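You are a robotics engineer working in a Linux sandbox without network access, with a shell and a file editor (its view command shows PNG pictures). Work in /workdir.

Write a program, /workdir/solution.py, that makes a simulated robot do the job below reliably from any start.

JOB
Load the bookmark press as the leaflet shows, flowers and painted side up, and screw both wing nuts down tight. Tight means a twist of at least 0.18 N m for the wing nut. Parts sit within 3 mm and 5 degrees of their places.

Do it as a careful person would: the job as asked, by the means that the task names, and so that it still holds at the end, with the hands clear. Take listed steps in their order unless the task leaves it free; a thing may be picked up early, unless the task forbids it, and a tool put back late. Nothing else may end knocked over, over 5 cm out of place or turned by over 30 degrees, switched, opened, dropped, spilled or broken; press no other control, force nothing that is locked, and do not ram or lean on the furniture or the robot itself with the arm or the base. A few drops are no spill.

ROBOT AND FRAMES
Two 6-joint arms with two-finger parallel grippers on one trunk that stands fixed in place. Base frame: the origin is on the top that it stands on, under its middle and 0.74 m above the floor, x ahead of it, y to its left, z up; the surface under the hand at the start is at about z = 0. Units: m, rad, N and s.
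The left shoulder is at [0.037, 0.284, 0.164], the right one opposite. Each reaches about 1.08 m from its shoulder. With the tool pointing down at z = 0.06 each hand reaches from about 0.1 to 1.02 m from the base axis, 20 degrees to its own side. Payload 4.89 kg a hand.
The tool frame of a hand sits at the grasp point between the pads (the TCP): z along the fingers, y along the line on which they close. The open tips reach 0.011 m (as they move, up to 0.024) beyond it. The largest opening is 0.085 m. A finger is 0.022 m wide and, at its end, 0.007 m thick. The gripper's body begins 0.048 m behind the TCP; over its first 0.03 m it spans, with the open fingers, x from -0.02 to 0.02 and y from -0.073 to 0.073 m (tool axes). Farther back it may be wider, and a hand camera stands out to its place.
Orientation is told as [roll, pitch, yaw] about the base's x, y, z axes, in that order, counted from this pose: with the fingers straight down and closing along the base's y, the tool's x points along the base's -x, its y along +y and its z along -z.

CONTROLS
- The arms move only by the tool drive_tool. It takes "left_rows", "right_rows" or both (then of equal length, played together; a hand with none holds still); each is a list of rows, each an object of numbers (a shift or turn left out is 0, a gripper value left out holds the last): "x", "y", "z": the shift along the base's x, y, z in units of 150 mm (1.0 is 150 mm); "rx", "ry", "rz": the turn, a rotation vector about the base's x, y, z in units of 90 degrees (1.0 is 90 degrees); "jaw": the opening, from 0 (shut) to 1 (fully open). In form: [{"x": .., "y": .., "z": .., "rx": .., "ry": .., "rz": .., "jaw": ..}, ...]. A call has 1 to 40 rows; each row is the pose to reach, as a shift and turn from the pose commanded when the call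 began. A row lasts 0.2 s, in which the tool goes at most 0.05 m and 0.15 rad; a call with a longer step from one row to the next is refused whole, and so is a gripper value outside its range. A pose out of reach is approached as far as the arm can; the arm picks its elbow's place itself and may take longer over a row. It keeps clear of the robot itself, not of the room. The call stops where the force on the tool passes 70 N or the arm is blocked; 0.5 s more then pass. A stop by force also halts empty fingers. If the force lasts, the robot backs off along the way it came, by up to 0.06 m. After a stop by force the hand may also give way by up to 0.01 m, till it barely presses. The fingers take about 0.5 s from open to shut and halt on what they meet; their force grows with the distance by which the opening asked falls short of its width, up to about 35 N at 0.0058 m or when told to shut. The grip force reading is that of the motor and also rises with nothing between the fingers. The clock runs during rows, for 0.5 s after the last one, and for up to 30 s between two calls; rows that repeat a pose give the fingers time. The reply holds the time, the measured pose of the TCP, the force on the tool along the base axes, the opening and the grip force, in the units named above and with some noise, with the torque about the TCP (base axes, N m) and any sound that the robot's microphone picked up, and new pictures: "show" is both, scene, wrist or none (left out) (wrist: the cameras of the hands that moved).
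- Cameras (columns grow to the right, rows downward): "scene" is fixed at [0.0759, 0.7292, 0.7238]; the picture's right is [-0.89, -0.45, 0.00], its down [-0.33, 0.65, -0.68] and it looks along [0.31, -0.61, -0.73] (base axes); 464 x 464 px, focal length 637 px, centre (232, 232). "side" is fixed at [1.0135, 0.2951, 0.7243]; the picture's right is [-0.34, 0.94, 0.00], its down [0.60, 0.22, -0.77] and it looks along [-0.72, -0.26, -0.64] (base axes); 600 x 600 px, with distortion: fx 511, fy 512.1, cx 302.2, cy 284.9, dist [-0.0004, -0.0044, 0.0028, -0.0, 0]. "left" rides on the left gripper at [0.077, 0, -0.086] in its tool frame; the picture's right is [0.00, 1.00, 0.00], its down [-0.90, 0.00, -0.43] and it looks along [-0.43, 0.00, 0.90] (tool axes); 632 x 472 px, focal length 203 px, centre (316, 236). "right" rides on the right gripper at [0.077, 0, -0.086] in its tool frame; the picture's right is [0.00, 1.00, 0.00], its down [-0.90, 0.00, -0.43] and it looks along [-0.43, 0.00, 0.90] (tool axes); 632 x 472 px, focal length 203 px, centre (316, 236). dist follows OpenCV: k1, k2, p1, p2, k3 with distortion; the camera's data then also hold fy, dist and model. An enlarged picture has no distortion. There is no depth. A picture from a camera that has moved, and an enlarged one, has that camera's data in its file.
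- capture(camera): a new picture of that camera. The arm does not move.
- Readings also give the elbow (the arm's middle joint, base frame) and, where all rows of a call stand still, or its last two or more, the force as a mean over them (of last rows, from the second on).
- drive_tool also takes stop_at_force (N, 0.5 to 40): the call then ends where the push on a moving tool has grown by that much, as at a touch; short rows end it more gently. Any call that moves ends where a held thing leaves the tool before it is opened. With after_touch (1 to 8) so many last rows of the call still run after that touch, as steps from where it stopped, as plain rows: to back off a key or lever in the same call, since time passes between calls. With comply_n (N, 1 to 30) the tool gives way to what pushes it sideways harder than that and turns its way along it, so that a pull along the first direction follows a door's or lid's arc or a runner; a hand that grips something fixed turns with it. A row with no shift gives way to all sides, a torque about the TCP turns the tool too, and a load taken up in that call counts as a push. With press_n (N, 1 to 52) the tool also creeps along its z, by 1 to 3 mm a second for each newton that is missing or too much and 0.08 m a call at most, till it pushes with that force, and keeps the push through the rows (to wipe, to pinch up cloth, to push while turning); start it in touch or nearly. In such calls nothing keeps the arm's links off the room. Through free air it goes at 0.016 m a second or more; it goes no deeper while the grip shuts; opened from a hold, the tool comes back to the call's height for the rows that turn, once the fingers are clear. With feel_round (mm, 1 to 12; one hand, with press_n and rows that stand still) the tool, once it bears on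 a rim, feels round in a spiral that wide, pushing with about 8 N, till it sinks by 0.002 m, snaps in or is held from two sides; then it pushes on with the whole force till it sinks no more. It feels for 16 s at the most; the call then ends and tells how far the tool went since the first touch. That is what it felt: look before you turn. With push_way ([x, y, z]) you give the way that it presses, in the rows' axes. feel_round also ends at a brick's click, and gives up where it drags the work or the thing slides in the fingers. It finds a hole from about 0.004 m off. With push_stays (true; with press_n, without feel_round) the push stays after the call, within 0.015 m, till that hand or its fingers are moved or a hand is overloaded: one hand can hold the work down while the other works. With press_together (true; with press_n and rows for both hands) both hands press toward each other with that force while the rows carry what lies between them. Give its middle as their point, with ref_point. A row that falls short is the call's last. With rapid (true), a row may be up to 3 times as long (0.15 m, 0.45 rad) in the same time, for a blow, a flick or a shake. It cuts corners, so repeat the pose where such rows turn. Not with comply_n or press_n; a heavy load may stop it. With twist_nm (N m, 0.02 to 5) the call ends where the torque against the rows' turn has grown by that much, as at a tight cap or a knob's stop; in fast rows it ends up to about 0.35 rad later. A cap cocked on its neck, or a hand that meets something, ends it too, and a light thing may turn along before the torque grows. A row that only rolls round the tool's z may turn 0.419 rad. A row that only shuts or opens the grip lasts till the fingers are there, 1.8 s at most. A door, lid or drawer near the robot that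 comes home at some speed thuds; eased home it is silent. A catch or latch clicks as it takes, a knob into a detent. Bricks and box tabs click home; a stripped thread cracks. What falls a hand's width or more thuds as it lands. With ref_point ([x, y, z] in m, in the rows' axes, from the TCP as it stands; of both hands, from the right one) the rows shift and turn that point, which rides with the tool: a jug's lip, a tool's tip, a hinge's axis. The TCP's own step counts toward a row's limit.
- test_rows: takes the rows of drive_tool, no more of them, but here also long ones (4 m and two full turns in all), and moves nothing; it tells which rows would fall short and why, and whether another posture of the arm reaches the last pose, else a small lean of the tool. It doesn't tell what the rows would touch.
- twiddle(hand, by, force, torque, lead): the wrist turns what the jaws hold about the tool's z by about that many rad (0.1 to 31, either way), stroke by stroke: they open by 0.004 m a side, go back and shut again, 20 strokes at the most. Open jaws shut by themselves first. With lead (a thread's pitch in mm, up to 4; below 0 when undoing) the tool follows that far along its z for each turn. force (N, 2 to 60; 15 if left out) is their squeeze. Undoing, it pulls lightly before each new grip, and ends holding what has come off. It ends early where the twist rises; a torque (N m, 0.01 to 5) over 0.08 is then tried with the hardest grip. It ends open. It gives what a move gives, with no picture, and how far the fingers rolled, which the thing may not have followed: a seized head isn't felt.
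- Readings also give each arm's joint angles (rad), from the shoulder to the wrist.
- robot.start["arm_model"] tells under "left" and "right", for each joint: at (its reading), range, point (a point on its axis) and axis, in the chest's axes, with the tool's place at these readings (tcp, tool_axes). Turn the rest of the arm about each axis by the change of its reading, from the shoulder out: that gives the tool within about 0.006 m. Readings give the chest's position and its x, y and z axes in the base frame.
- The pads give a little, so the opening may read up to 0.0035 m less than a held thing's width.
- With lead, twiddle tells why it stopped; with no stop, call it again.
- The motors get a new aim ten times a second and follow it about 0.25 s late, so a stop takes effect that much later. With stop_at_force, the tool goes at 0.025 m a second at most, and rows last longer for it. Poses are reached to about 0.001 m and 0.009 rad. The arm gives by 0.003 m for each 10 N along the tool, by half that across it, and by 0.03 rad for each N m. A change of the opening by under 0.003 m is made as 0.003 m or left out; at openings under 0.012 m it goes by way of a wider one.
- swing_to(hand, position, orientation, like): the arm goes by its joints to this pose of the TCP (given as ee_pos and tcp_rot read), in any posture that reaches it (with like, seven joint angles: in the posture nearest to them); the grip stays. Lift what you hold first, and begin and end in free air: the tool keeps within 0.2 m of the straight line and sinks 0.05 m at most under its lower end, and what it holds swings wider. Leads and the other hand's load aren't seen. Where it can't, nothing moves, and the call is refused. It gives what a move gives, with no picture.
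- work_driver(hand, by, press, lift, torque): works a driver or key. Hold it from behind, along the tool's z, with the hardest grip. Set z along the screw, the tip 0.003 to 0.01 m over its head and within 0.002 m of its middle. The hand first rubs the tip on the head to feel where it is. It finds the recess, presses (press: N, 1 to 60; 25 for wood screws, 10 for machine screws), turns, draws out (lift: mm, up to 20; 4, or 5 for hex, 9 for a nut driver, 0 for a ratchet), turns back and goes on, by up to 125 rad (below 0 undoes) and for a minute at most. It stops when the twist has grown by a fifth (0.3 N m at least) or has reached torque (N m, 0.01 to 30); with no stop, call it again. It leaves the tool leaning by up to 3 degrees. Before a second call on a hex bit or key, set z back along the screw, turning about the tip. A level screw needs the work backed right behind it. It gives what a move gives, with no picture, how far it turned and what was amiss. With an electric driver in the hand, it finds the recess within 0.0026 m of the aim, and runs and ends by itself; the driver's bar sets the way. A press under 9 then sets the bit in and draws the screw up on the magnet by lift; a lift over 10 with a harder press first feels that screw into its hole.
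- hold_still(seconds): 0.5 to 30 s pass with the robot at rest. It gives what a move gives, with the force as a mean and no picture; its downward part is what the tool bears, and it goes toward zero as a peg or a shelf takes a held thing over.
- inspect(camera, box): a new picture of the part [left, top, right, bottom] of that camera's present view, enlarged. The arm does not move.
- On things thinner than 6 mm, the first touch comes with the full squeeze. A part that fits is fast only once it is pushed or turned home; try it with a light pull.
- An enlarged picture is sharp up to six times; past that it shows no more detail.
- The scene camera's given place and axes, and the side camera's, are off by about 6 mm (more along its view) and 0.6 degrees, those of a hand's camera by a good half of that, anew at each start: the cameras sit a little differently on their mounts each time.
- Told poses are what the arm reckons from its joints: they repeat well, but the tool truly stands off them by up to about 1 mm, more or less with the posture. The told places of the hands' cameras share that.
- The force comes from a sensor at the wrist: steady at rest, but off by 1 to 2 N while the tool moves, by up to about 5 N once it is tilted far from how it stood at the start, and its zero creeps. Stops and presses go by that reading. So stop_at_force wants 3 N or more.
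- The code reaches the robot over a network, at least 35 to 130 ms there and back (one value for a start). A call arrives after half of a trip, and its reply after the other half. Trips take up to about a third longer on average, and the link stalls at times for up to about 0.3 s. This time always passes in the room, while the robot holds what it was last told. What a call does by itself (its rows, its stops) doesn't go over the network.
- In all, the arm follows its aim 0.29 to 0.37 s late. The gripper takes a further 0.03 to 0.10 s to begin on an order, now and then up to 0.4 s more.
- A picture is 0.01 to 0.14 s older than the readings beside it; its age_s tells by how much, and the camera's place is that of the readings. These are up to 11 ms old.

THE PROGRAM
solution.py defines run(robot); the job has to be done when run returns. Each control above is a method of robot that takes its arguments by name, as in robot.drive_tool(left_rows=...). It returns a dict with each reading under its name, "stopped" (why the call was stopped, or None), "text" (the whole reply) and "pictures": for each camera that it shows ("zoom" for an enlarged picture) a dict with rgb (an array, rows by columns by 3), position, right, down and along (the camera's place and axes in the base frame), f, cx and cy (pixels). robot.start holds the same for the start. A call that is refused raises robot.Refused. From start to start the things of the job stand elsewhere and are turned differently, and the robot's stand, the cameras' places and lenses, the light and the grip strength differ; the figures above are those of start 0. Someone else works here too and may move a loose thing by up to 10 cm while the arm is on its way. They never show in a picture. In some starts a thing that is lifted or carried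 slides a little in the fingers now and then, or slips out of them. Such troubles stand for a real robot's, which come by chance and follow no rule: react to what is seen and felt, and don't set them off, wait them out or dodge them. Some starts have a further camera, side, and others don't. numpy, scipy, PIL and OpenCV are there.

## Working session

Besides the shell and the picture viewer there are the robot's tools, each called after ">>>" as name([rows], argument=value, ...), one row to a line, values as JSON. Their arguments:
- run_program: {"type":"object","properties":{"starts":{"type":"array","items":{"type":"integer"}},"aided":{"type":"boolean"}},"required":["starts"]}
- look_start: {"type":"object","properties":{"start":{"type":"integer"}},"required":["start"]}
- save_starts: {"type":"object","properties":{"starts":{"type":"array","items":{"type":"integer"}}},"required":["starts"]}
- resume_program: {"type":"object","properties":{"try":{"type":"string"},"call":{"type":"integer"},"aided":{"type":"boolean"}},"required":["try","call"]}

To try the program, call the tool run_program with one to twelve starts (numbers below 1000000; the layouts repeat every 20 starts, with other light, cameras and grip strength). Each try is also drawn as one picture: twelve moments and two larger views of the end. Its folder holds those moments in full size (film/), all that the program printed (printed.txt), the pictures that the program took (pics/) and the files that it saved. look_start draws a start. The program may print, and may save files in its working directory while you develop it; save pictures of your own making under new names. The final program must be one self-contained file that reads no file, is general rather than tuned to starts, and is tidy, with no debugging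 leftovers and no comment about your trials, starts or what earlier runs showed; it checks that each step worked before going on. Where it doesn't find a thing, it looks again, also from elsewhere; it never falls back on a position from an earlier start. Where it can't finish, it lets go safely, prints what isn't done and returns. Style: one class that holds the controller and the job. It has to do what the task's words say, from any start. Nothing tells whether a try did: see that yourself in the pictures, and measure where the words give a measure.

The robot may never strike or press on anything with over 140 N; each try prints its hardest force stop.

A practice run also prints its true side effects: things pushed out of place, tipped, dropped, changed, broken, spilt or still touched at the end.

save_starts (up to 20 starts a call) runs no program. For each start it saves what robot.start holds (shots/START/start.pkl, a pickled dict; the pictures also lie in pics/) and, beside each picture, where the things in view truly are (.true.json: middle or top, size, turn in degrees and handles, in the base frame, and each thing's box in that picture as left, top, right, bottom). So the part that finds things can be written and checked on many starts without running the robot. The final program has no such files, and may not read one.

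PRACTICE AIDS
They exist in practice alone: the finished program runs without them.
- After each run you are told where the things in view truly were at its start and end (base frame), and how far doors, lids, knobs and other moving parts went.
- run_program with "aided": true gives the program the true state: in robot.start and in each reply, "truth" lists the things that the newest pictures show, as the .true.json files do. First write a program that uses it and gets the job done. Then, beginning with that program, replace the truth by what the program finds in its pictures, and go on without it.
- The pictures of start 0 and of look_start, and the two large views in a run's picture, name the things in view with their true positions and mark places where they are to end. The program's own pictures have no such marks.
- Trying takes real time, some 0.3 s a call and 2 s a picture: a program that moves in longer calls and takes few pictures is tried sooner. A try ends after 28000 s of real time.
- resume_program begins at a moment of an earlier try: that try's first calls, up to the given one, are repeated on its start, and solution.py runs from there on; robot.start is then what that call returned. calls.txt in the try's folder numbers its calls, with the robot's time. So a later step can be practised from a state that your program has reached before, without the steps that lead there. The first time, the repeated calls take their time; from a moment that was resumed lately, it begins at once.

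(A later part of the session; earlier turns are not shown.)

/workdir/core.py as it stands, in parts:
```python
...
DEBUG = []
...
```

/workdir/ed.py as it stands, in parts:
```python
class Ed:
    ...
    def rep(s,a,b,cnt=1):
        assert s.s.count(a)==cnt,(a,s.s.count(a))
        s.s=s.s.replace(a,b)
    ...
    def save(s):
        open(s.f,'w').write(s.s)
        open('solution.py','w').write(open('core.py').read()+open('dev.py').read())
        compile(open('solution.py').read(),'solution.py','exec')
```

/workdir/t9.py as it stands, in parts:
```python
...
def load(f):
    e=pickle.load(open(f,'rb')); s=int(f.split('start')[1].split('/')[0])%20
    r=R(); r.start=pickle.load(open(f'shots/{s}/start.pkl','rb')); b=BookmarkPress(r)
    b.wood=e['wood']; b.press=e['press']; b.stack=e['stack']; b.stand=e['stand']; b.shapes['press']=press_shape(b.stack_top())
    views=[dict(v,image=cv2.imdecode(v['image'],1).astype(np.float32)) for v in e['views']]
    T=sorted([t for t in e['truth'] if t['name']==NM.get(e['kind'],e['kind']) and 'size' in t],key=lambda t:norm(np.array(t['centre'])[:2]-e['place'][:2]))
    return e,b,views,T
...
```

```bash
cd /workdir && cat dev.py && cat ed.py && cat lg.py && cat exp_drop2.py
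```

```text
# ======== development wrapper (not part of the final program)
import pickle, time, traceback, os, sys
_fit=fit
LOG=open('log.txt','w')
def log(*a):
    print(*a,file=LOG); LOG.flush()
def brief(x):
    if isinstance(x,np.ndarray):
        if x.shape==(4,4):
            if x[2,2]<-0.1 or True:
                return f"[{x[0,3]*1000:.1f} {x[1,3]*1000:.1f} {x[2,3]*1000:.1f} h{heading(x)/DEG:.1f} t{tilt(x)/DEG:.1f}]"
        return np.array2string(x,precision=4,suppress_small=True,threshold=20).replace('\n','')
    if isinstance(x,dict): return '<view>' if 'image' in x else '<dict>'
    if isinstance(x,(list,tuple)): return '('+' '.join(brief(y) for y in x[:6])+')'
    if isinstance(x,(float,np.floating)): return f'{x:.4g}'
    if callable(x): return '<f>'
    return str(x)
class Dev(BookmarkPress):
    depth=0; ncall=0; nimg=0; npic=0; fits=[]
    def call(self,control,**k):
        r=super().call(control,**k)
        if control=='test_rows' and any('short' in x for x in r): log('  '*self.depth,'TEST',r['text'][:300].replace('\n',' | '))
        if control!='test_rows':
            notes=[l for l in r['text'].split('\n') if l and not l.startswith(('left_','right_','chest','clock')) and 'joints allow' not in l] if 'left_ee_pos' in r else []
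            h='left' if 'left_rows' in k else 'right'
            if control=='drive_tool' and (r['stopped'] or notes or len(k)>1): log('  '*self.depth,'.',r['clock'],{a:b for a,b in k.items() if 'rows' not in a},(r['stopped'] or '').split(';')[0][:70].replace('the force on the tool changed','F').replace('stopped in ',''),r[h+'_ee_pos'],r[h+'_tcp_rot'][2],'F',r[h+'_ft_force'],'Mz',r[h+'_moment'][2],'w',r[h+'_grip_width'],[n[:100] for n in notes if not n.startswith('stopped')])
        for t in r.get('truth') or []:
            if any(w in t['name'] for w in ('nut','press b','card','blotter')) and 'rest' not in t['name'] and r.get('pictures') and control=='capture':
                key=(t['name'],tuple(t['centre']),t['yaw'],t['tilt'])
                if key not in self.seen and t['centre'][2]<0.075: self.seen.add(key); log('  '*self.depth,'  TRUTH',*key)
        return r
    seen=set(); nsp=0
    def spot_sheet(self,views,kind,place,radius):
        r=super().spot_sheet(views,kind,place,radius)
        T=self.now.get('truth')
        if T and (r is None or tilt(r)>0.12 or r[2,3]<0.012) and self.nsp<12:
            vs=[dict(v,image=cv2.imencode('.png',np.clip(v['image']+.5,0,255).astype(np.uint8))[1]) for v in views]
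            pickle.dump(dict(views=vs,kind=kind,place=place,truth=T,press=self.press,stack=list(self.stack),wood=self.wood,stand=self.stand,found=r),open(f'spot{self.nsp:02d}.pkl','wb')); self.nsp+=1
        return r
    def save(self,name,items):
        for views,shape,pose,sup in items:
            for v in views[-2:]:
                im=np.clip(v['image'][...,::-1],0,255).astype(np.uint8).copy()
                X,_=outline(shape,pose,v['camera'][:3,3])
                for u in project(v,X[in_sight(v,X)]): cv2.circle(im,tuple(np.round(u*4).astype(int)),3,(0,255,0),-1,cv2.LINE_AA,2)
                cv2.putText(im,f'{name} {sup:.2f} t{self.now["clock"]:.0f}',(5,22),0,0.7,(0,0,255),2)
                cv2.imwrite(f'o{self.nimg:03d}_{name}.jpg',im); self.nimg+=1
def fit(views,shape,guess,freedom,reach=0.003):
    r=_fit(views,shape,guess,freedom,reach); Dev.fits.append((views,shape,r[0],r[1])); return r
def traced(name,pic):
    f=getattr(BookmarkPress,name)
    def g(self,*a,**k):
        quiet=name in('find_slabs','best_nut','see_bolt','see_press','bolt_in_hole','see_held_sheet','see_held_nut','steel_spots','stroke_start','seated')
        if not quiet: log('  '*self.depth,self.now['clock'],name,*map(brief,a))
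        self.depth+=1; n=len(Dev.fits)
        try: r=f(self,*a,**k)
        except RuntimeError as e:
            self.depth-=1
            if not getattr(e,'told',0):
                e.told=1; log('  '*self.depth,'!!!',self.now['clock'],name,e); TROUBLE.append(f"{self.now['clock']:.0f} {name}: {e}")
                F=Dev.fits[n:]
                if F and pic: self.save('X'+name,[max(F,key=lambda x:x[3])])
            raise
        self.depth-=1
        F=Dev.fits[n:]
        sup=sorted((round(float(x[3]),2) for x in F),reverse=True)[:4]
        mute=name=='find_slabs' and (self.leaflet is None or not r or self.depth>2 or a[1]=='press') or (name=='seated' and not r and not F)
        if (r is not None or quiet) and not mute: log('  '*self.depth,'->',name,a[1] if name=='find_slabs' else '',brief(r),sup if pic or name=='see_press' else '',brief(self.press) if name=='see_press' else '')
        if F and pic and not mute and (r is not None and len(r) if name=='find_slabs' else True): self.save(name,[F[-1] if name=='see_held_sheet' else max(F,key=lambda x:x[3])])
        if self.depth<=1: del Dev.fits[:]
        return r
    setattr(Dev,name,g)
TROUBLE=[]
for n in 'take_stock lay find_sheet take_sheet slip_on draw_clear put_back seated fasten find_nut examine take_nut set_down start_thread see_nut_on_bolt screw_down tighten see_press steel_spots stroke_start'.split(): traced(n,False)
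for n in 'find_slabs best_nut see_bolt see_held_sheet see_held_nut'.split(): traced(n,True)
def run(robot):
    d=Dev(robot); t=time.process_time()
    try: d.run()
    except Exception: log(traceback.format_exc()); print(traceback.format_exc()[-600:])
    log('mount',{h:(m[:3,3]*1000).round(1).tolist() for h,m in d.mount.items()},'boards',[brief(b@level(-0.033,0,0)) for b in d.boards.values()],'leaflet',brief(d.leaflet),'cpu',time.process_time()-t)
    print('; '.join(t[:60] for t in TROUBLE)[:400])
class Ed:
    def __init__(s,f='core.py'): s.f=f; s.s=open(f).read()
    def rep(s,a,b,cnt=1):
        assert s.s.count(a)==cnt,(a,s.s.count(a))
        s.s=s.s.replace(a,b)
    def block(s,start,end,new):
        i=s.s.index(start); j=s.s.index(end,i+1)
        s.s=s.s[:i]+new+s.s[j:]
    def save(s):
        open(s.f,'w').write(s.s)
        open('solution.py','w').write(open('core.py').read()+open('dev.py').read())
        compile(open('solution.py').read(),'solution.py','exec')
import sys,re
f,a,b=sys.argv[1],float(sys.argv[2]),float(sys.argv[3]); w=int(sys.argv[4]) if len(sys.argv)>4 else 150
t=0
for l in open(f'runs/{f}/log.txt'):
    m=re.match(r'\s*(?:\. |!!! )?(\d+\.\d) ',l)
    if m: t=float(m.group(1))
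    if a<=t<=b: print(l.rstrip().strip()[:w])

class Dropper(Dev):
    """drops each sheet at random moments of the carry, to practise the recovery"""
    def slip_on(self,hand,kind,held):
        self.count[len(self.stack)]=self.count.get(len(self.stack),0)+1
        if self.count[len(self.stack)]>2: return super().slip_on(hand,kind,held)
        rng=self.rng
        h=self.see_held_sheet(self.look(hand),kind,held); log('HELD',np.round(unrot(DOWN@h[:3,:3])/DEG,1),np.round(h[:3,3]*1000,1),'was',np.round(unrot(DOWN@held[:3,:3])/DEG,1),np.round(held[:3,3]*1000,1))
        yaw=heading(self.press)-np.copysign(np.pi/2,heading(self.press))
        cross=tool_at(apply(level(*self.press[:2,3],TRAVEL_Z,yaw),[0.03,0,0]),yaw)
        al=shifted(self.press,UP*(BOLT_TOP+0.008+THICKNESS[kind]))@inv(held)
        how=rng.choice(['way','way','turn'])
        if how=='turn': self.travel(hand,cross); path=self.plan(hand,al)
        else: path=self.plan(hand,cross)
        if path is None: raise RuntimeError('exp no path')
        rows=self.rows(self.pose(hand),path)[:38]; k=rng.integers(0,len(rows))
        rows=rows[:k+1]; rows[-1]['jaw']=0.82
        self.call('drive_tool',**{hand+'_rows':rows+rows[-1:]}); self.release(hand)
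        log('DROPPED',self.now['clock'],kind,how,k)
        raise RuntimeError('D')
    def fasten(self): self.tight={-1,1}; self.nuts=[1,-1]
    def tighten(self,end): pass
def run(robot):
    d=Dropper(robot); d.count={}; d.rng=np.random.default_rng(int(abs(robot.start['left_ee_pos'][0])*1e4)+SEED)
    try: d.run()
    except Exception: log(traceback.format_exc()); print(traceback.format_exc()[-600:])
    log('boards',[brief(b@level(-0.033,0,0)) for b in d.boards.values()]); print(len(TROUBLE))
SEED=0
```

```bash
cd /workdir && sed -n 1046,1064p core.py
```

```text
            if not self.seated(kind):
                raise RuntimeError(f"the {kind} does not lie on the stack")
        self.stack.append(kind)
        self.shapes["press"] = press_shape(self.stack_top())

    # ------------------------------------------------------------ the nuts

    def steel_spots(self, views):
        """Places of small grey things on the table, the likeliest first."""
        cell, grey, count = 0.003, 0, 1e-3
        for view in views:
            image, valid, points = top_view(view, np.array([0.35, self.middle, 0.012]), 0.6, cell)
            valid &= norm(points[..., :2] - view["camera"][:2, 3], axis=2) < 0.38
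            steel = np.exp(-0.5 * (norm(chroma(image) - self.wood[view["hand"]] - TINT["steel"], axis=2) / 0.1) ** 2)
            grey, count = grey + valid * steel, count + valid
        grey = (grey / count).astype(np.float32)
        spots = cv2.GaussianBlur(grey, (0, 0), 2) - 1.5 * cv2.GaussianBlur(grey, (0, 0), 8)
        local = apply(inv(self.leaflet), points)
        open_table = (points[..., 0] > 0.05) & (np.abs(points[..., 1] - self.middle) < 0.57)
```

```bash
cd /workdir && cat > /tmp/e1.py <<'EOF'
from ed import Ed
e=Ed()
e.rep("DEBUG = []\n","")
e.rep("""            DEBUG.append((round(np.abs(heights - top).max()*1000,1),round(flat_support-support,2),top))
""","")
e.rep("flat_support > support - 0.04","flat_support > support - 0.1")
e.rep("""LIES = [(z, 0, 0) for z in (0.025, 0.005, 0.045, 0.068)] + [
    (z, sign * along, sign * across) for z, along, across in
    ((0.016, 0, 22), (0.032, 0, 18), (0.018, 8, 0), (0.038, 17, 0), (0.02, 0, 38), (0.035, 0, 38), (0.025, 10, 18),
     (0.025, 10, -18), (0.045, 28, 0), (0.025, 0, 54), (0.05, 0, 54), (0.028, 0, 70), (0.058, 0, 35)) for sign in (-1, 1)]
""","""LEANS = ((0.016, 0, 22), (0.032, 0, 18), (0.018, 8, 0), (0.038, 17, 0), (0.02, 0, 38), (0.035, 0, 38), (0.025, 10, 18),
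         (0.025, 10, -18), (0.045, 28, 0), (0.025, 0, 54), (0.05, 0, 54), (0.028, 0, 70), (0.058, 0, 35))
LIES = [(z, 0, 0) for z in (0.025, 0.005, 0.045, 0.068)]
LIES += [(z, sign * along, sign * across) for z, along, across in LEANS for sign in (-1, 1)]
""")
e.rep("cost = slope if slope < 27 else 130 + abs(slope - 90) + 30 * nut[0, 2]","cost = slope if slope < 35 else 130 + abs(slope - 78) + 30 * nut[0, 2]")
e.save()
EOF
python3 /tmp/e1.py; python3 - <<'EOF'
import json,glob
for s in range(20):
    f=sorted(glob.glob(f'/workdir/shots/{s}/pics/*scene*.true.json'))
    T={}
    for g in glob.glob(f'/workdir/shots/{s}/pics/*.true.json'):
        d=json.load(open(g))
        d=d if isinstance(d,list) else d.get('things',d)
        for t in d:
            if 'nut' in t['name']: T[t['name']]=(t['centre'],t.get('yaw'),t.get('tilt'))
    print(s,T)
EOF
```

```text
0 {'wing nut': ([0.472, -0.039, 0.007], -117.0, 90)}
1 {'wing nut': ([0.37, -0.081, 0.007], 98.0, 90)}
2 {'wing nut': ([0.193, -0.153, 0.007], -105.0, 90)}
3 {'wing nut': ([0.162, -0.167, 0.016], -58.0, 90)}
4 {'wing nut': ([0.163, -0.176, 0.007], -170.0, 90)}
5 {'wing nut': ([0.219, -0.128, 0.011], 8.0, 55)}
6 {'wing nut': ([0.142, -0.227, 0.007], -46.0, 90)}
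7 {'wing nut': ([0.315, -0.179, 0.007], -7.0, 90)}
8 {'wing nut': ([0.196, -0.42, 0.016], -82.0, 90)}
9 {'wing nut': ([0.386, -0.481, 0.007], -144.0, 90)}
10 {'wing nut': ([0.164, -0.162, 0.007], 48.0, 90)}
11 {'wing nut': ([0.231, -0.36, 0.016], 126.0, 90)}
12 {'wing nut': ([0.194, -0.157, 0.007], 83.0, 90)}
13 {'wing nut': ([0.239, -0.349, 0.016], 21.0, 90)}
14 {'wing nut': ([0.119, -0.14, 0.007], 66.0, 90)}
15 {'wing nut': ([0.213, -0.34, 0.016], -10.0, 90)}
16 {'wing nut': ([0.111, -0.112, 0.016], -52.0, 90)}
17 {'wing nut': ([0.164, -0.041, 0.007], 6.0, 90)}
18 {'wing nut': ([0.115, -0.17, 0.007], 121.0, 90)}
19 {'wing nut': ([0.374, -0.514, 0.007], 86.0, 90)}
```

>>> run_program(starts=[1,3,4,5,9,11], aided=true)

```text
start 1: the program ran to its end; ended at 993 s after 725 calls; force stops 0; side effects: none; picture: runs/030_start1/film.png
truly, at the start (base frame, m): bookmark press base middle [0.302, 0.061, 0.031], turned -112.0 degrees; corrugated card middle [0.313, 0.275, 0.021], turned 0.0 degrees; pansy blotter middle [0.334, -0.338, 0.022], turned 4.0 degrees; corrugated card middle [0.329, -0.254, 0.021], turned 4.0 degrees; daisy blotter middle [0.314, 0.443, 0.022], turned 0.0 degrees; corrugated card middle [0.314, 0.359, 0.021], turned 0.0 degrees; painted press board middle [0.324, -0.17, 0.025], turned 4.0 degrees; wing nut middle [0.102, 0.225, 0.007], turned -131.0 degrees; wing nut middle [0.37, -0.081, 0.007], turned 98.0 degrees; bookmark press leaflet middle [0.563, 0.036, 0.133], turned -88.0 degrees; pencil sharpener crank middle [0.887, -0.21, 0.119], turned to -0.0 degrees (shut 0.0, open 360.0); brush washer plug middle [0.774, 0.2, 0.06], turned 90.0 degrees; card rest board middle [0.281, 0.359, 0.01], turned -90.0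 degrees; paint tube middle [0.89, -0.07, 0.064], turned 80.0 degrees; brush washer cord middle [0.813, 0.195, 0.009]; bud vase middle [0.8, 0.0, 0.067], turned 0.0 degrees
truly, at the end (base frame, m): bookmark press base middle [0.304, 0.06, 0.031], turned -113.0 degrees; corrugated card middle [0.304, 0.059, 0.04], turned 67.0 degrees; pansy blotter middle [0.304, 0.061, 0.026], turned 67.0 degrees; corrugated card middle [0.304, 0.06, 0.022], turned 66.0 degrees; daisy blotter middle [0.303, 0.059, 0.035], turned 67.0 degrees; corrugated card middle [0.303, 0.059, 0.031], turned 67.0 degrees; painted press board middle [0.304, 0.06, 0.048], turned 67.0 degrees; wing nut middle [0.3, 0.441, 0.015], turned -79.0 degrees; wing nut middle [0.273, -0.012, 0.063], turned 125.0 degrees
truly, parts that move: pencil sharpener crank turns from 0 (shut) to 360 (open) degrees: -0 at the start, -0 to -0 on the way, -0 at the end
Stopped: the left hand fell short of its goal.
Not done: screw a wing nut tight.
337 take_sheet: the card is no longer where it was; 807 take_nut: the wing nut is out of reach; 827 take_nut: the wing nut is no longer where it was; 843 take_nut: the wing nut is no longer where it was; 860 take_nut: the wing nut is no longer where it was; 877 take_nut: the wing nut is no longer where it was; 893 take_nut: the wing nut is no longer where it was; 984 take_nut: the left hand does n

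start 3: the program ran to its end; ended at 2141 s after 1695 calls; force stops 0; side effects: none; picture: runs/030_start3/film.png
truly, at the start (base frame, m): bookmark press base middle [0.352, 0.046, 0.031], turned 134.0 degrees; corrugated card middle [0.337, 0.251, 0.021], turned 0.0 degrees; pansy blotter middle [0.379, -0.305, 0.022], turned 15.0 degrees; corrugated card middle [0.357, -0.224, 0.021], turned 15.0 degrees; daisy blotter middle [0.336, 0.419, 0.022], turned 0.0 degrees; corrugated card middle [0.336, 0.335, 0.021], turned 0.0 degrees; painted press board middle [0.335, -0.143, 0.025], turned 15.0 degrees; wing nut middle [0.171, 0.272, 0.016], turned -18.0 degrees; wing nut middle [0.162, -0.167, 0.016], turned -58.0 degrees; bookmark press leaflet middle [0.61, 0.073, 0.133], turned -89.0 degrees; blotter rest board middle [0.325, -0.233, 0.01], turned -75.0 degrees; brush washer plug middle [0.824, 0.2, 0.06], turned 90.0 degrees; card rest board middle [0.303, 0.335, 0.01], turned -90.0 degrees
truly, at the end (base frame, m): bookmark press base middle [0.352, 0.046, 0.031], turned 134.0 degrees; corrugated card middle [0.352, 0.046, 0.031], turned -45.0 degrees; pansy blotter middle [0.352, 0.046, 0.026], turned -46.0 degrees; corrugated card middle [0.353, 0.047, 0.022], turned -46.0 degrees; daisy blotter middle [0.353, 0.046, 0.035], turned -46.0 degrees; corrugated card middle [0.352, 0.046, 0.04], turned -46.0 degrees; painted press board middle [0.352, 0.046, 0.048], turned -46.0 degrees; wing nut middle [0.169, 0.273, 0.015], turned -18.0 degrees; wing nut middle [0.366, -0.307, 0.015], turned -89.0 degrees
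Stopped: the wing nut could not be stood up.
Not done: screw a wing nut tight, screw a wing nut tight.
608 fasten: the wing nut could not be stood up; 828 fasten: the wing nut could not be stood up; 1047 fasten: the wing nut could not be stood up; 1265 fasten: the wing nut could not be stood up; 1482 fasten: the wing nut could not be stood up; 1699 fasten: the wing nut could not be stood up; 1916 fasten: the wing nut could not be stood up; 2133 fasten: the wing nut could not be stood up

start 4: the program ran to its end; ended at 1073 s after 753 calls; force stops 0; side effects: none; picture: runs/030_start4/film.png
truly, at the start (base frame, m): bookmark press base middle [0.368, 0.092, 0.031], turned -54.0 degrees; corrugated card middle [0.388, 0.251, 0.021], turned 0.0 degrees; pansy blotter middle [0.373, -0.318, 0.022], turned -3.0 degrees; corrugated card middle [0.378, -0.234, 0.021], turned -3.0 degrees; daisy blotter middle [0.388, 0.419, 0.022], turned 0.0 degrees; corrugated card middle [0.388, 0.335, 0.021], turned 0.0 degrees; painted press board middle [0.384, -0.15, 0.025], turned -3.0 degrees; wing nut middle [0.171, 0.224, 0.007], turned 10.0 degrees; wing nut middle [0.163, -0.176, 0.007], turned -170.0 degrees; bookmark press leaflet middle [0.607, 0.05, 0.133], turned -90.0 degrees; pencil sharpener crank middle [0.937, -0.21, 0.119], turned to -0.0 degrees (shut 0.0, open 360.0); brush washer plug middle [0.824, 0.2, 0.06], turned 90.0 degrees; card rest board middle [0.355, 0.335, 0.01], turned -90.0 degrees; blotter rest board middle [0.346, -0.232, 0.01], turned -93.0 degrees
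truly, at the end (base frame, m): bookmark press base middle [0.367, 0.092, 0.031], turned -55.0 degrees; corrugated card middle [0.367, 0.092, 0.04], turned -55.0 degrees; pansy blotter middle [0.367, 0.092, 0.026], turned -55.0 degrees; corrugated card middle [0.366, 0.093, 0.022], turned -55.0 degrees; daisy blotter middle [0.367, 0.092, 0.035], turned -55.0 degrees; corrugated card middle [0.367, 0.092, 0.031], turned -55.0 degrees; painted press board middle [0.366, 0.092, 0.048], turned -55.0 degrees; wing nut middle [0.322, 0.156, 0.063], turned 123.0 degrees; wing nut middle [0.411, 0.028, 0.063], turned 122.0 degrees; card rest board middle [0.355, 0.335, 0.01], turned -90.0 degrees
truly, parts that move: pencil sharpener crank turns from 0 (shut) to 360 (open) degrees: -0 at the start, -0 to -0 on the way, -0 at the end
The press is loaded and both wing nuts are tight.

start 5: the program ran to its end; ended at 695 s after 540 calls; force stops 0; side effects: none; picture: runs/030_start5/film.png
truly, at the start (base frame, m): bookmark press base middle [0.29, 0.061, 0.031], turned 159.0 degrees; corrugated card middle [0.371, 0.235, 0.021], turned 9.0 degrees; pansy blotter middle [0.375, -0.327, 0.022], turned 4.0 degrees; corrugated card middle [0.369, -0.243, 0.021], turned 4.0 degrees; daisy blotter middle [0.344, 0.401, 0.022], turned 9.0 degrees; corrugated card middle [0.358, 0.318, 0.021], turned 9.0 degrees; painted press board middle [0.362, -0.159, 0.025], turned 4.0 degrees; wing nut middle [0.384, 0.487, 0.007], turned 83.0 degrees; wing nut middle [0.219, -0.128, 0.011], turned 8.0 degrees; bookmark press leaflet middle [0.616, 0.008, 0.133], turned -91.0 degrees; blotter rest board middle [0.336, -0.246, 0.01], turned -86.0 degrees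; card rest board middle [0.325, 0.313, 0.01], turned -81.0 degrees; bud vase middle [0.85, 0.0, 0.067], turned 0.0 degrees
truly, at the end (base frame, m): bookmark press base middle [0.29, 0.061, 0.031], turned 159.0 degrees; corrugated card middle [0.289, 0.061, 0.04], turned -21.0 degrees; pansy blotter middle [0.29, 0.06, 0.026], turned -21.0 degrees; corrugated card middle [0.289, 0.061, 0.022], turned -21.0 degrees; daisy blotter middle [0.289, 0.061, 0.035], turned -21.0 degrees; corrugated card middle [0.291, 0.061, 0.031], turned -21.0 degrees; painted press board middle [0.29, 0.061, 0.048], turned -21.0 degrees; wing nut middle [0.384, 0.487, 0.007], turned 83.0 degrees; wing nut middle [0.232, -0.104, 0.006], turned 118.0 degrees; card rest board middle [0.325, 0.313, 0.01], turned -81.0 degrees
Stopped: the right hand does not hold its part.
Not done: screw a wing nut tight, screw a wing nut tight.
433 take_nut: the right hand does not hold its part; 467 take_nut: the right hand does not hold its part; 500 take_nut: the right hand does not hold its part; 535 take_nut: the right hand does not hold its part; 570 take_nut: the right hand does not hold its part; 605 take_nut: the right hand does not hold its part; 642 take_nut: the right hand does not hold its part; 681 take_nut: the right hand

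start 9: the program ran to its end; ended at 670 s after 567 calls; force stops 0; side effects: none; picture: runs/030_start9/film.png
truly, at the start (base frame, m): bookmark press base middle [0.27, -0.071, 0.031], turned -2.0 degrees; corrugated card middle [0.33, 0.154, 0.021], turned 2.0 degrees; pansy blotter middle [0.338, -0.419, 0.022], turned 0.0 degrees; corrugated card middle [0.338, -0.335, 0.021], turned 0.0 degrees; daisy blotter middle [0.325, 0.322, 0.022], turned 2.0 degrees; corrugated card middle [0.327, 0.238, 0.021], turned 2.0 degrees; painted press board middle [0.338, -0.251, 0.025], turned 0.0 degrees; wing nut middle [0.115, 0.159, 0.007], turned 87.0 degrees; wing nut middle [0.386, -0.481, 0.007], turned -144.0 degrees; bookmark press leaflet middle [0.557, -0.05, 0.133], turned -90.0 degrees; blotter rest board middle [0.305, -0.335, 0.01], turned -90.0 degrees
truly, at the end (base frame, m): bookmark press base middle [0.27, -0.07, 0.031], turned -2.0 degrees; corrugated card middle [0.27, -0.071, 0.04], turned -2.0 degrees; pansy blotter middle [0.27, -0.07, 0.026], turned -2.0 degrees; corrugated card middle [0.27, -0.071, 0.022], turned -2.0 degrees; daisy blotter middle [0.27, -0.071, 0.035], turned -2.0 degrees; corrugated card middle [0.27, -0.07, 0.031], turned -2.0 degrees; painted press board middle [0.269, -0.07, 0.048], turned -2.0 degrees; wing nut middle [0.115, 0.159, 0.007], turned 87.0 degrees; wing nut middle [0.386, -0.481, 0.007], turned -144.0 degrees
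Stopped: the right hand does not hold its part.
Not done: screw a wing nut tight, screw a wing nut tight.
155 slip_on: stopped in row 14 (right hand): the held thing ; 456 take_nut: the right hand does not hold its part; 486 take_nut: the right hand does not hold its part; 516 take_nut: the right hand does not hold its part; 545 take_nut: the right hand does not hold its part; 574 take_nut: the right hand does not hold its part; 603 take_nut: the right hand does not hold its part; 632 take_nut: the ri

start 11: the program ran to its end; ended at 1119 s after 854 calls; force stops 0; side effects: none; picture: runs/030_start11/film.png
truly, at the start (base frame, m): bookmark press base middle [0.329, -0.005, 0.031], turned -142.0 degrees; corrugated card middle [0.328, 0.192, 0.021], turned -2.0 degrees; pansy blotter middle [0.376, -0.353, 0.022], turned 11.0 degrees; corrugated card middle [0.36, -0.27, 0.021], turned 11.0 degrees; daisy blotter middle [0.335, 0.36, 0.022], turned -2.0 degrees; corrugated card middle [0.332, 0.276, 0.021], turned -2.0 degrees; painted press board middle [0.345, -0.188, 0.025], turned 11.0 degrees; wing nut middle [0.461, 0.115, 0.007], turned -151.0 degrees; wing nut middle [0.231, -0.36, 0.016], turned 126.0 degrees; bookmark press leaflet middle [0.607, 0.0, 0.133], turned -90.0 degrees; blotter rest board middle [0.328, -0.276, 0.01], turned -79.0 degrees; card rest board middle [0.299, 0.278, 0.01], turned -92.0 degrees
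truly, at the end (base frame, m): bookmark press base middle [0.327, 0.001, 0.031], turned -149.0 degrees; corrugated card middle [0.327, 0.001, 0.04], turned 31.0 degrees; pansy blotter middle [0.327, 0.002, 0.026], turned 31.0 degrees; corrugated card middle [0.327, 0.002, 0.022], turned 31.0 degrees; daisy blotter middle [0.327, 0.001, 0.035], turned 31.0 degrees; corrugated card middle [0.327, 0.001, 0.031], turned 31.0 degrees; painted press board middle [0.326, 0.001, 0.048], turned 31.0 degrees; wing nut middle [0.393, 0.041, 0.063], turned 112.0 degrees; wing nut middle [0.26, -0.04, 0.063], turned 116.0 degrees
The press is loaded and both wing nuts are tight.
758 take_nut: the right hand does not hold its part; 792 take_nut: the right hand does not hold its part; 1072 see_nut_on_bolt: the wing nut is not seen on its bolt
```

```bash
cd /workdir && python3 lg.py 030_start9 400 490 200 | cut -c1-210; ls runs/030_start9 | tail -42 | head -12
```

```text
. 409.2 {'stop_at_force': 4}  [0.2781, -0.0713, 0.0785] -0.036 F [-0.1, -0.6, -0.7] Mz 0.0 w 0.056 []
. 411.1 {'stop_at_force': 6}  [0.2779, -0.0704, 0.0662] -0.044 F [0.4, -2.0, 0.3] Mz 0.06 w 0.056 []
TRUTH bookmark press base (0.27, -0.07, 0.031) -2.0 0
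TRUTH painted press board (0.269, -0.07, 0.05) -2.0 0
-> see_bolt  [ 0.1915 -0.0678  0.063 ] [0.66, 0.66]
TRUTH painted press board (0.269, -0.07, 0.048) -2.0 0
-> see_bolt  [ 0.1914 -0.0676  0.063 ] [0.62, 0.61]
-> see_bolt  [ 0.3468 -0.0734  0.063 ] [0.57, 0.56]
-> seated  True
414.4 fasten
414.4 find_nut
-> see_press  True [0.67, 0.67, 0.54, 0.49] [269.0 -69.9 0.0 h-2.4 t0.0]
-> steel_spots  [[ 0.389 -0.477  0.012] [ 0.083 -0.483  0.012] [ 0.086 -0.369  0.012] [ 0.131 -0.426  0.012] [ 0.257 -0.036  0.012]]
431.2 examine [ 0.389 -0.477  0.012] ((0 0) (30 0) (30 -19) (30 19) (30 -40) (30 40))
-> best_nut  ([386.0 -480.8 7.2 h-143.6 t90.5] 0.5876) [0.59, 0.59, 0.59, 0.59]
-> examine  [386.0 -480.8 7.2 h-143.6 t90.5]
-> find_nut  [386.0 -480.8 7.2 h-143.6 t90.5]
441.2 take_nut [386.0 -480.8 7.2 h-143.6 t90.5]
-> best_nut  ([386.0 -480.9 7.0 h-143.5 t90.4] 0.6246) [0.62, 0.62]
. 453.8 {'stop_at_force': 3} row 8 (right hand): F by as muc [0.3829, -0.4764, 0.0305] -0.937 F [0.5, -1.2, 1.2] Mz 0.0 w 0.0444 []
!!! 456.3 take_nut the right hand does not hold its part
460.2 fasten
460.2 find_nut
460.2 examine [ 0.3862 -0.481   0.012 ] ((0 0) (30 0) (30 -19) (30 19) (30 -40) (30 40))
-> best_nut  ([386.1 -480.8 7.4 h-144.2 t90.2] 0.5599) [0.56, 0.56, 0.56, 0.56]
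-> examine  [386.1 -480.8 7.4 h-144.2 t90.2]
-> find_nut  [386.1 -480.8 7.4 h-144.2 t90.2]
468.8 take_nut [386.1 -480.8 7.4 h-144.2 t90.2]
-> best_nut  ([385.9 -480.8 7.0 h-144.1 t90.3] 0.6175) [0.62, 0.62]
. 483.9 {'stop_at_force': 3} row 8 (right hand): F by as muc [0.3819, -0.4759, 0.0302] -0.941 F [0.6, -0.4, 1.3] Mz -0.01 w 0.0444 []
!!! 486.3 take_nut the right hand does not hold its part
o111_see_held_sheet.jpg
o112_see_bolt.jpg
o113_see_bolt.jpg
o114_see_bolt.jpg
o115_find_slabs.jpg
o116_find_slabs.jpg
o117_see_held_sheet.jpg
o118_see_held_sheet.jpg
o119_see_bolt.jpg
o120_see_bolt.jpg
o121_see_held_sheet.jpg
o122_see_held_sheet.jpg
```

```bash
cd /workdir && python3 lg.py 030_start3 385 520 200 | grep -v best_nut | cut -c1-190 | head -70
```

```text
388.1 examine [ 0.164  -0.1697  0.012 ] ((0 0) (30 0) (30 -19) (30 19) (30 -40) (30 40))
-> examine  [163.1 -168.1 15.2 h-57.9 t89.2]
-> find_nut  [163.1 -168.1 15.2 h-57.9 t89.2]
398.2 take_nut [163.1 -168.1 15.2 h-57.9 t89.2]
. 414.6 {'stop_at_force': 3}  [0.1592, -0.1708, 0.0342] 0.546 F [-1.3, 0.8, 0.2] Mz 0.08 w 0.0444 []
-> take_nut  (right [-11.1 -0.0 16.3 h-96.0 t70.0])
417.4 set_down right [-11.1 -0.0 16.3 h-96.0 t70.0]
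. 423.6 {'stop_at_force': 3} row 13 (right hand): F by as mu [0.3693, -0.3069, 0.0361] -0.002 F [-1.3, 1.3, 0.0] Mz 0.1 w 0.0316 []
426.5 find_nut
426.5 examine [ 0.3708 -0.3069  0.012 ] ((0 0) (30 0) (30 -19) (30 19) (30 -40) (30 40))
TRUTH wing nut (0.367, -0.305, 0.015) -83.0 118
-> examine  [366.5 -304.9 15.6 h-86.6 t116.7]
-> find_nut  [366.5 -304.9 15.6 h-86.6 t116.7]
436.4 take_nut [366.5 -304.9 15.6 h-86.6 t116.7]
TEST right hand would fall short: row 13, 14 (row 13: the arm would meet the robot's body; short by 0.018 m and 0.0 rad; no clear posture reaches the last pose from here; it does with the to
TEST right hand would fall short: row 16, 17 (row 16: the arm would meet the robot's body; short by 0.018 m and 0.0 rad; no clear posture reaches the last pose from here; it does with the to
. 450.9 {'stop_at_force': 3}  [0.3609, -0.3052, 0.0328] 0.059 F [-0.6, -0.6, 0.2] Mz 0.01 w 0.0444 []
-> take_nut  (right [-5.5 0.1 17.5 h-89.8 t63.2])
453.7 set_down right [-5.5 0.1 17.5 h-89.8 t63.2]
. 459.8 {'stop_at_force': 3} row 14 (right hand): F by as mu [0.3778, -0.3072, 0.0345] -0.005 F [-1.9, 1.7, -0.6] Mz 0.16 w 0.0324 []
462.7 find_nut
462.7 examine [ 0.3708 -0.3071  0.012 ] ((0 0) (30 0) (30 -19) (30 19) (30 -40) (30 40))
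TRUTH wing nut (0.365, -0.307, 0.015) -87.0 118
-> examine  [365.1 -306.6 15.7 h-86.5 t119.2]
-> find_nut  [365.1 -306.6 15.7 h-86.5 t119.2]
472.8 take_nut [365.1 -306.6 15.7 h-86.5 t119.2]
. 487.5 {'stop_at_force': 3}  [0.3593, -0.3071, 0.0328] 0.066 F [-0.5, -0.3, 0.5] Mz 0.0 w 0.0444 []
-> take_nut  (right [-5.3 -0.3 17.2 h-90.2 t61.2])
490.4 set_down right [-5.3 -0.3 17.2 h-90.2 t61.2]
. 496.2 {'stop_at_force': 3} row 12 (right hand): F by as mu [0.3773, -0.3068, 0.0353] 0.005 F [-1.6, 1.6, 0.5] Mz 0.14 w 0.0324 []
499.1 find_nut
499.1 examine [ 0.3703 -0.3071  0.012 ] ((0 0) (30 0) (30 -19) (30 19) (30 -40) (30 40))
TRUTH wing nut (0.365, -0.307, 0.015) -91.0 118
-> examine  [364.7 -306.7 14.6 h-90.4 t118.2]
-> find_nut  [364.7 -306.7 14.6 h-90.4 t118.2]
509.2 take_nut [364.7 -306.7 14.6 h-90.4 t118.2]
TEST right hand would fall short: row 14 (row 14: the arm would meet the robot's body; short by 0.039 m and 0.0 rad; no clear posture reaches the last pose from here; it does with the tool t
TEST right hand would fall short: row 16 (row 16: the arm would meet the robot's body; short by 0.039 m and 0.0 rad; no clear posture reaches the last pose from here; it does with the tool t
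```

```bash
cd /workdir && python3 lg.py 030_start1 770 1000 170 | grep -v "^-> examine\|fasten$\|find_nut$" | cut -c1-170 | awk '/^TEST/{n++; if(n>3)next} {print}' | head -90
```

```text
774.7 examine [ 0.086  -0.3671  0.012 ] ((0 0) (30 0) (30 -19) (30 19) (30 -40) (30 40))
-> best_nut  ([116.7 -373.1 44.9 h165.5 t89.2] 0.3039) [0.3, 0.3, 0.29, 0.25]
787.8 examine [0.461  0.1279 0.012 ] ((0 0) (30 0) (30 -19) (30 19) (30 -40) (30 40))
-> best_nut  ([469.4 138.5 7.6 h-96.9 t31.2] 0.5168) [0.52, 0.5, 0.37, 0.36]
-> find_nut  [469.4 138.5 7.6 h-96.9 t31.2]
801.0 take_nut [469.4 138.5 7.6 h-96.9 t31.2]
!!! 807.3 take_nut the wing nut is out of reach
812.6 examine [0.4694 0.1385 0.012 ] ((0 0) (30 0) (30 -19) (30 19) (30 -40) (30 40))
-> best_nut  ([462.1 123.4 26.3 h-81.9 t29.4] 0.3603) [0.36, 0.36, 0.35, 0.35]
-> find_nut  [462.1 123.4 26.3 h-81.9 t29.4]
821.4 take_nut [462.1 123.4 26.3 h-81.9 t29.4]
-> best_nut  ([460.8 128.4 26.3 h-80.5 t30.8] 0.3134) [0.31, 0.3, 0.27]
!!! 827.1 take_nut the wing nut is no longer where it was
829.4 examine [0.4621 0.1234 0.012 ] ((0 0) (30 0) (30 -19) (30 19) (30 -40) (30 40))
-> best_nut  ([455.0 112.8 24.6 h-96.9 t31.1] 0.3903) [0.39, 0.38, 0.31, 0.29]
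-> find_nut  [455.0 112.8 24.6 h-96.9 t31.1]
837.8 take_nut [455.0 112.8 24.6 h-96.9 t31.1]
-> best_nut  ([453.6 111.0 24.7 h-95.8 t31.3] 0.2644) [0.26, 0.25, 0.21]
!!! 843.1 take_nut the wing nut is no longer where it was
845.5 examine [0.455  0.1128 0.012 ] ((0 0) (30 0) (30 -19) (30 19) (30 -40) (30 40))
-> best_nut  ([456.3 116.0 20.9 h-78.7 t32.0] 0.3768) [0.38, 0.37, 0.35, 0.34]
-> find_nut  [456.3 116.0 20.9 h-78.7 t32.0]
854.0 take_nut [456.3 116.0 20.9 h-78.7 t32.0]
-> best_nut  ([455.4 117.4 20.9 h-79.8 t32.0] 0.2543) [0.25, 0.24, 0.23]
!!! 859.8 take_nut the wing nut is no longer where it was
862.2 examine [0.4563 0.116  0.012 ] ((0 0) (30 0) (30 -19) (30 19) (30 -40) (30 40))
-> best_nut  ([454.2 101.0 26.7 h-79.3 t31.2] 0.3748) [0.37, 0.37, 0.37, 0.37]
-> find_nut  [454.2 101.0 26.7 h-79.3 t31.2]
870.5 take_nut [454.2 101.0 26.7 h-79.3 t31.2]
-> best_nut  ([452.0 105.0 26.6 h-79.8 t32.0] 0.2969) [0.3, 0.28, 0.26]
!!! 876.7 take_nut the wing nut is no longer where it was
878.9 examine [0.4542 0.101  0.012 ] ((0 0) (30 0) (30 -19) (30 19) (30 -40) (30 40))
-> best_nut  ([455.8 117.2 21.7 h-81.4 t28.1] 0.4256) [0.43, 0.42, 0.42, 0.41]
-> find_nut  [455.8 117.2 21.7 h-81.4 t28.1]
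887.2 take_nut [455.8 117.2 21.7 h-81.4 t28.1]
-> best_nut  ([453.6 113.3 21.5 h-80.5 t28.0] 0.2818) [0.28, 0.27, 0.24]
!!! 893.2 take_nut the wing nut is no longer where it was
895.7 examine [0.4558 0.1172 0.012 ] ((0 0) (30 0) (30 -19) (30 19) (30 -40) (30 40))
-> best_nut  ([440.1 120.8 60.2 h-80.4 t29.4] 0.3423) [0.34, 0.33, 0.33, 0.32]
-> see_press  True [0.66, 0.66, 0.66, 0.47] [303.2 60.8 0.0 h66.7 t0.0]
-> steel_spots  [[ 0.107   0.2239  0.012 ] [ 0.461   0.2299  0.012 ] [ 0.086   0.4819  0.012 ] [ 0.128   0.3949  0.012 ] [ 0.299   0.0139  0.012 ] [ 0.266  -0.0401  0.012
922.1 examine [0.107  0.2239 0.012 ] ((0 0) (30 0) (30 -19) (30 19) (30 -40) (30 40))
-> best_nut  ([101.9 224.6 7.3 h-130.4 t89.0] 0.6546) [0.65, 0.65, 0.65, 0.65]
-> find_nut  [101.9 224.6 7.3 h-130.4 t89.0]
931.6 take_nut [101.9 224.6 7.3 h-130.4 t89.0]
-> best_nut  ([102.6 225.1 7.4 h-130.8 t89.2] 0.5624) [0.56, 0.56]
. 947.2 {'stop_at_force': 3}  [0.0985, 0.2285, 0.0266] -0.71 F [0.2, -0.4, 0.2] Mz 0.0 w 0.044 []
-> take_nut  (left [-11.6 0.1 16.2 h-89.6 t70.6])
949.9 set_down left [-11.6 0.1 16.2 h-89.6 t70.6]
. 956.1 {'stop_at_force': 3} row 13 (left hand): F by as muc [0.3033, 0.4433, 0.0375] 0.002 F [-0.4, -0.3, 0.7] Mz 0.0 w 0.032 []
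958.8 examine [0.3053 0.4434 0.012 ] ((0 0) (30 0) (30 -19) (30 19) (30 -40) (30 40))
TRUTH wing nut (0.3, 0.443, 0.015) -89.0 118
-> best_nut  ([300.1 443.1 14.4 h-88.4 t117.5] 0.6033) [0.6, 0.6, 0.6, 0.6]
-> find_nut  [300.1 443.1 14.4 h-88.4 t117.5]
968.5 take_nut [300.1 443.1 14.4 h-88.4 t117.5]
TEST left hand would fall short: row 13 (row 13: the arm would meet the robot's body; short by 0.01 m and 0.0 rad; no clear posture reaches the last pose from here; it do
TEST left hand would fall short: row 20 (row 20: the arm would meet the robot's body; short by 0.01 m and 0.0 rad; no clear posture reaches the last pose from here; it do
-> best_nut  ([300.4 443.4 14.6 h-88.7 t117.6] 0.6793) [0.68, 0.67]
. 982.6 {'stop_at_force': 3}  [0.2962, 0.4436, 0.0359] 0.018 F [-0.5, -0.5, 0.3] Mz 0.01 w 0.0444 []
!!! 984.5 take_nut the left hand does not hold its part
mount {'left': [77.9, 0.3, -94.1], 'right': [82.8, 1.5, -86.5]} boards ['[279.9 359.5 -0.0 h-0.4 t0.0]', '[295.1 -255.5 -0.0 h3.7 t0.0]'] leaflet [462.0 38.0 0.0 h0.0 t0.
```

```bash
cd /workdir && python3 lg.py 030_start5 405 470 170 | grep -v "^-> examine\|fasten$\|find_nut$" | cut -c1-170 | head -24; tail -1 runs/030_start5/log.txt; echo; python3 lg.py 030_start11 640 1120 150 | grep -v "^-> examine\|fasten$\|find_nut$\|twist_nm\|'press_n': 25\|best_nut\|see_press\|TRUTH bookmark\|TRUTH painted" | cut -c1-150 | head -70
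```

```text
409.1 examine [ 0.218  -0.1275  0.012 ] ((0 0) (30 0) (30 -19) (30 19) (30 -40) (30 40))
-> best_nut  ([218.5 -127.5 10.0 h9.1 t55.8] 0.5056) [0.51, 0.51, 0.5, 0.5]
-> find_nut  [218.5 -127.5 10.0 h9.1 t55.8]
419.6 take_nut [218.5 -127.5 10.0 h9.1 t55.8]
-> best_nut  ([218.1 -127.3 10.2 h8.3 t55.6] 0.5718) [0.57, 0.57]
. 430.4 {'stop_at_force': 3} row 5 (right hand): F by as muc [0.2267, -0.1301, 0.0375] 1.716 F [-1.7, 0.3, 1.6] Mz 0.03 w 0.0437 []
!!! 432.9 take_nut the right hand does not hold its part
436.8 examine [ 0.218  -0.1273  0.012 ] ((0 0) (30 0) (30 -19) (30 19) (30 -40) (30 40))
TRUTH wing nut (0.225, -0.13, 0.008) 36.0 82
-> best_nut  ([225.1 -130.3 7.9 h36.1 t81.9] 0.5823) [0.58, 0.58, 0.57, 0.56]
-> find_nut  [225.1 -130.3 7.9 h36.1 t81.9]
446.7 take_nut [225.1 -130.3 7.9 h36.1 t81.9]
-> best_nut  ([224.9 -130.4 7.9 h35.6 t81.7] 0.5989) [0.6, 0.6]
. 464.2 {'stop_at_force': 3} row 11 (right hand): F by as mu [0.2294, -0.1336, 0.0287] 2.192 F [-0.8, 0.3, 0.3] Mz 0.02 w 0.044 []
!!! 466.7 take_nut the right hand does not hold its part
mount {'left': [73.8, 1.6, -81.7], 'right': [75.2, -1.3, -85.6]} boards ['[324.6 312.9 -0.0 h9.2 t0.0]', '[335.6 -245.7 -0.0 h4.3 t0.0]'] leaflet [518.0 10.0 0.0 h0.0 t0.0] cpu 58.301965386

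650.9 examine [ 0.41   -0.0149  0.012 ] ((0 0) (30 0) (30 -19) (30 19) (30 -40) (30 40))
660.8 examine [0.05   0.4801 0.012 ] ((0 0) (30 0) (30 -19) (30 19) (30 -40) (30 40))
672.2 examine [0.089  0.4801 0.012 ] ((0 0) (30 0) (30 -19) (30 19) (30 -40) (30 40))
680.4 examine [0.131  0.3991 0.012 ] ((0 0) (30 0) (30 -19) (30 19) (30 -40) (30 40))
689.0 examine [ 0.257  -0.0839  0.012 ] ((0 0) (30 0) (30 -19) (30 19) (30 -40) (30 40))
703.0 examine [0.407  0.0271 0.012 ] ((0 0) (30 0) (30 -19) (30 19) (30 -40) (30 40))
-> steel_spots  [[ 0.224  -0.3599  0.012 ] [ 0.083  -0.4829  0.012 ] [ 0.086  -0.3659  0.012 ] [ 0.407   0.0811  0.012 ] [ 0.329   0.0451  0.012 ] [ 0
731.4 examine [ 0.224  -0.3599  0.012 ] ((0 0) (30 0) (30 -19) (30 19) (30 -40) (30 40))
-> find_nut  [229.7 -357.4 16.3 h125.1 t90.1]
741.4 take_nut [229.7 -357.4 16.3 h125.1 t90.1]
. 756.7 {'stop_at_force': 3}  [0.2349, -0.3537, 0.0353] -2.527 F [-0.9, -1.0, 0.7] Mz 0.02 w 0.0439 []
!!! 758.0 take_nut the right hand does not hold its part
761.8 examine [ 0.2297 -0.3575  0.012 ] ((0 0) (30 0) (30 -19) (30 19) (30 -40) (30 40))
TRUTH wing nut (0.235, -0.362, 0.016) 137.0 90
-> find_nut  [234.9 -361.9 16.8 h137.1 t90.9]
772.4 take_nut [234.9 -361.9 16.8 h137.1 t90.9]
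. 790.5 {'stop_at_force': 3}  [0.2394, -0.3563, 0.0368] -2.327 F [-0.6, -1.0, 0.2] Mz 0.02 w 0.0439 []
. 792.4 {} row 2 (right hand): the held thing left the tool [0.2418, -0.3564, 0.0394] -2.323 F [1.1, -0.4, 9.9] Mz 0.03 w 0.0196 []
!!! 792.4 take_nut the right hand does not hold its part
796.9 examine [ 0.2372 -0.3619  0.012 ] ((0 0) (30 0) (30 -19) (30 19) (30 -40) (30 40))
TRUTH wing nut (0.238, -0.357, 0.016) 174.0 90
-> find_nut  [237.7 -357.5 15.4 h174.6 t90.4]
807.1 take_nut [237.7 -357.5 15.4 h174.6 t90.4]
TEST right hand would fall short: row 27 (row 27: the arm would meet the robot's body; short by 0.011 m and 0.0 rad; no clear posture reaches the last
TEST right hand would fall short: row 27 (row 27: the arm would meet the robot's body; short by 0.011 m and 0.0 rad; no clear posture reaches the last
. 821.8 {'stop_at_force': 3}  [0.2392, -0.3413, 0.0325] 1.473 F [-1.2, -1.9, -0.4] Mz 0.15 w 0.0439 []
-> take_nut  (right [-2.9 -0.5 23.3 h103.9 t139.7])
824.6 set_down right [-2.9 -0.5 23.3 h103.9 t139.7]
. 833.1 {'stop_at_force': 3} row 13 (right hand): F by as mu [0.3597, -0.3538, 0.0424] -0.006 F [-0.5, -0.6, -0.2] Mz 0.03 w 0.0316 []
835.7 examine [ 0.3665 -0.3544  0.012 ] ((0 0) (30 0) (30 -19) (30 19) (30 -40) (30 40))
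TRUTH wing nut (0.36, -0.355, 0.018) 73.0 0
-> find_nut  [359.4 -354.2 18.0 h72.8 t0.7]
844.9 take_nut [359.4 -354.2 18.0 h72.8 t0.7]
. 859.5 {'stop_at_force': 3}  [0.3592, -0.3535, 0.0409] -0.304 F [-0.4, -0.8, 0.7] Mz 0.02 w 0.0444 []
-> take_nut  (right [-0.5 -0.3 22.7 h89.9 t179.2])
862.0 start_thread right [-0.5 -0.3 22.7 h89.9 t179.2]
-> stroke_start  1.658
-> see_held_nut  [-0.3 0.1 22.7 h90.3 t179.4] [0.63, 0.62, 0.45, 0.39]
-> see_bolt  [ 0.2647 -0.0499  0.063 ] [0.61, 0.61, 0.4]
. 874.4 {'stop_at_force': 3} row 11 (right hand): F by as mu [0.2641, -0.0505, 0.0914] 1.662 F [-0.2, -0.2, 0.6] Mz 0.0 w 0.0319 []
881.4 tighten -1
881.4 see_nut_on_bolt -1
881.4 examine [ 0.2644 -0.049   0.066 ] ((0 0))
TRUTH corrugated card (0.328, -0.003, 0.04) 37.0 0
TRUTH pansy blotter (0.328, -0.003, 0.026) 37.0 0
TRUTH corrugated card (0.328, -0.003, 0.022) 37.0 0
TRUTH daisy blotter (0.328, -0.003, 0.035) 37.0 0
TRUTH corrugated card (0.328, -0.003, 0.031) 37.0 0
TRUTH wing nut (0.39, 0.043, 0.063) 122.0 0
TRUTH wing nut (0.266, -0.051, 0.068) 5.0 0
-> see_nut_on_bolt  [265.2 -50.7 67.9 h4.9 t0.5]
-> stroke_start  1.658
889.0 screw_down right [265.2 -50.7 67.9 h4.9 t0.5] 1.658 False
. 902.0 {'stop_at_force': 3}  [0.2657, -0.051, 0.0936] 0.084 F [-0.7, -0.8, 0.0] Mz 0.02 w 0.042 []
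1022.0 see_nut_on_bolt -1
1022.0 examine [ 0.2653 -0.0499  0.066 ] ((0 0))
TRUTH corrugated card (0.329, -0.005, 0.04) 35.0 0
TRUTH pansy blotter (0.329, -0.004, 0.026) 36.0 0
TRUTH corrugated card (0.33, -0.005, 0.022) 36.0 0
TRUTH daisy blotter (0.33, -0.005, 0.035) 36.0 0
TRUTH corrugated card (0.33, -0.005, 0.031) 36.0 0
TRUTH wing nut (0.392, 0.04, 0.063) 121.0 0
TRUTH wing nut (0.266, -0.051, 0.063) 120.0 0
-> see_nut_on_bolt  [265.5 -50.9 62.8 h120.4 t1.3]
1029.3 tighten 1
1029.3 see_nut_on_bolt 1
1029.3 examine [0.3944 0.0433 0.066 ] ((0 0))
-> see_nut_on_bolt  [391.8 40.5 61.9 h121.2 t0.5]
-> stroke_start  1.658
1038.4 screw_down right [391.8 40.5 61.9 h121.2 t0.5] 1.658 True
```

```bash
cd /workdir && python3 lg.py 030_start11 741 795 190 | grep -v "^-> examine\|fasten$\|find_nut$" | cut -c1-190; grep -n "" runs/030_start11/calls.txt | awk -F'[ :]+' '{print}' | grep -E " (75[0-9]|78[5-9]|79[0-2])\.[0-9] " | cut -c1-150
```

```text
741.4 take_nut [229.7 -357.4 16.3 h125.1 t90.1]
-> best_nut  ([229.8 -357.6 16.2 h125.0 t90.2] 0.6381) [0.64, 0.64]
. 756.7 {'stop_at_force': 3}  [0.2349, -0.3537, 0.0353] -2.527 F [-0.9, -1.0, 0.7] Mz 0.02 w 0.0439 []
!!! 758.0 take_nut the right hand does not hold its part
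761.8 examine [ 0.2297 -0.3575  0.012 ] ((0 0) (30 0) (30 -19) (30 19) (30 -40) (30 40))
TRUTH wing nut (0.235, -0.362, 0.016) 137.0 90
-> best_nut  ([234.9 -361.9 16.8 h137.1 t90.9] 0.6267) [0.63, 0.63, 0.62, 0.62]
-> find_nut  [234.9 -361.9 16.8 h137.1 t90.9]
772.4 take_nut [234.9 -361.9 16.8 h137.1 t90.9]
-> best_nut  ([235.1 -361.7 16.6 h136.9 t90.5] 0.6468) [0.65, 0.65]
. 790.5 {'stop_at_force': 3}  [0.2394, -0.3563, 0.0368] -2.327 F [-0.6, -1.0, 0.2] Mz 0.02 w 0.0439 []
. 792.4 {} row 2 (right hand): the held thing left the tool [0.2418, -0.3564, 0.0394] -2.323 F [1.1, -0.4, 9.9] Mz 0.03 w 0.0196 []
!!! 792.4 take_nut the right hand does not hold its part
587:587 750.2 s drive_tool
588:588 751.2 s drive_tool
589:589 752.3 s drive_tool
590:590 753.4 s drive_tool
591:591 756.7 s drive_tool
592:592 758.0 s drive_tool
593:593 759.1 s drive_tool
611:611 785.1 s drive_tool
612:612 786.2 s drive_tool
613:613 787.2 s drive_tool
614:614 790.5 s drive_tool
615:615 792.4 s drive_tool
```

```bash
cd /workdir && cat > solution.py <<'EOF'
import numpy as np, cv2
def run(robot):
    ims=[]
    def snap(tag):
        r=robot.inspect(camera='right',box=[236,130,396,250])
        im=r['pictures']['zoom']['rgb'][...,::-1].copy(); cv2.putText(im,tag,(5,25),0,0.8,(0,0,255),2); ims.append(im)
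    snap('open')
    for w in (0.038,0.034,0.031,0.027,0.022):
        r=robot.drive_tool(right_rows=[{'jaw':w/0.085}]*2)
        print(w,r['right_grip_width'],r['right_grasp_force'],r['right_ee_pos'],r['right_tcp_rot'],r['right_ft_force'],r['stopped'])
        snap(str(w))
    cv2.imwrite('m.jpg',np.vstack([np.hstack(ims[:3]),np.hstack(ims[3:])]))
EOF
```

```text
(no output)
```

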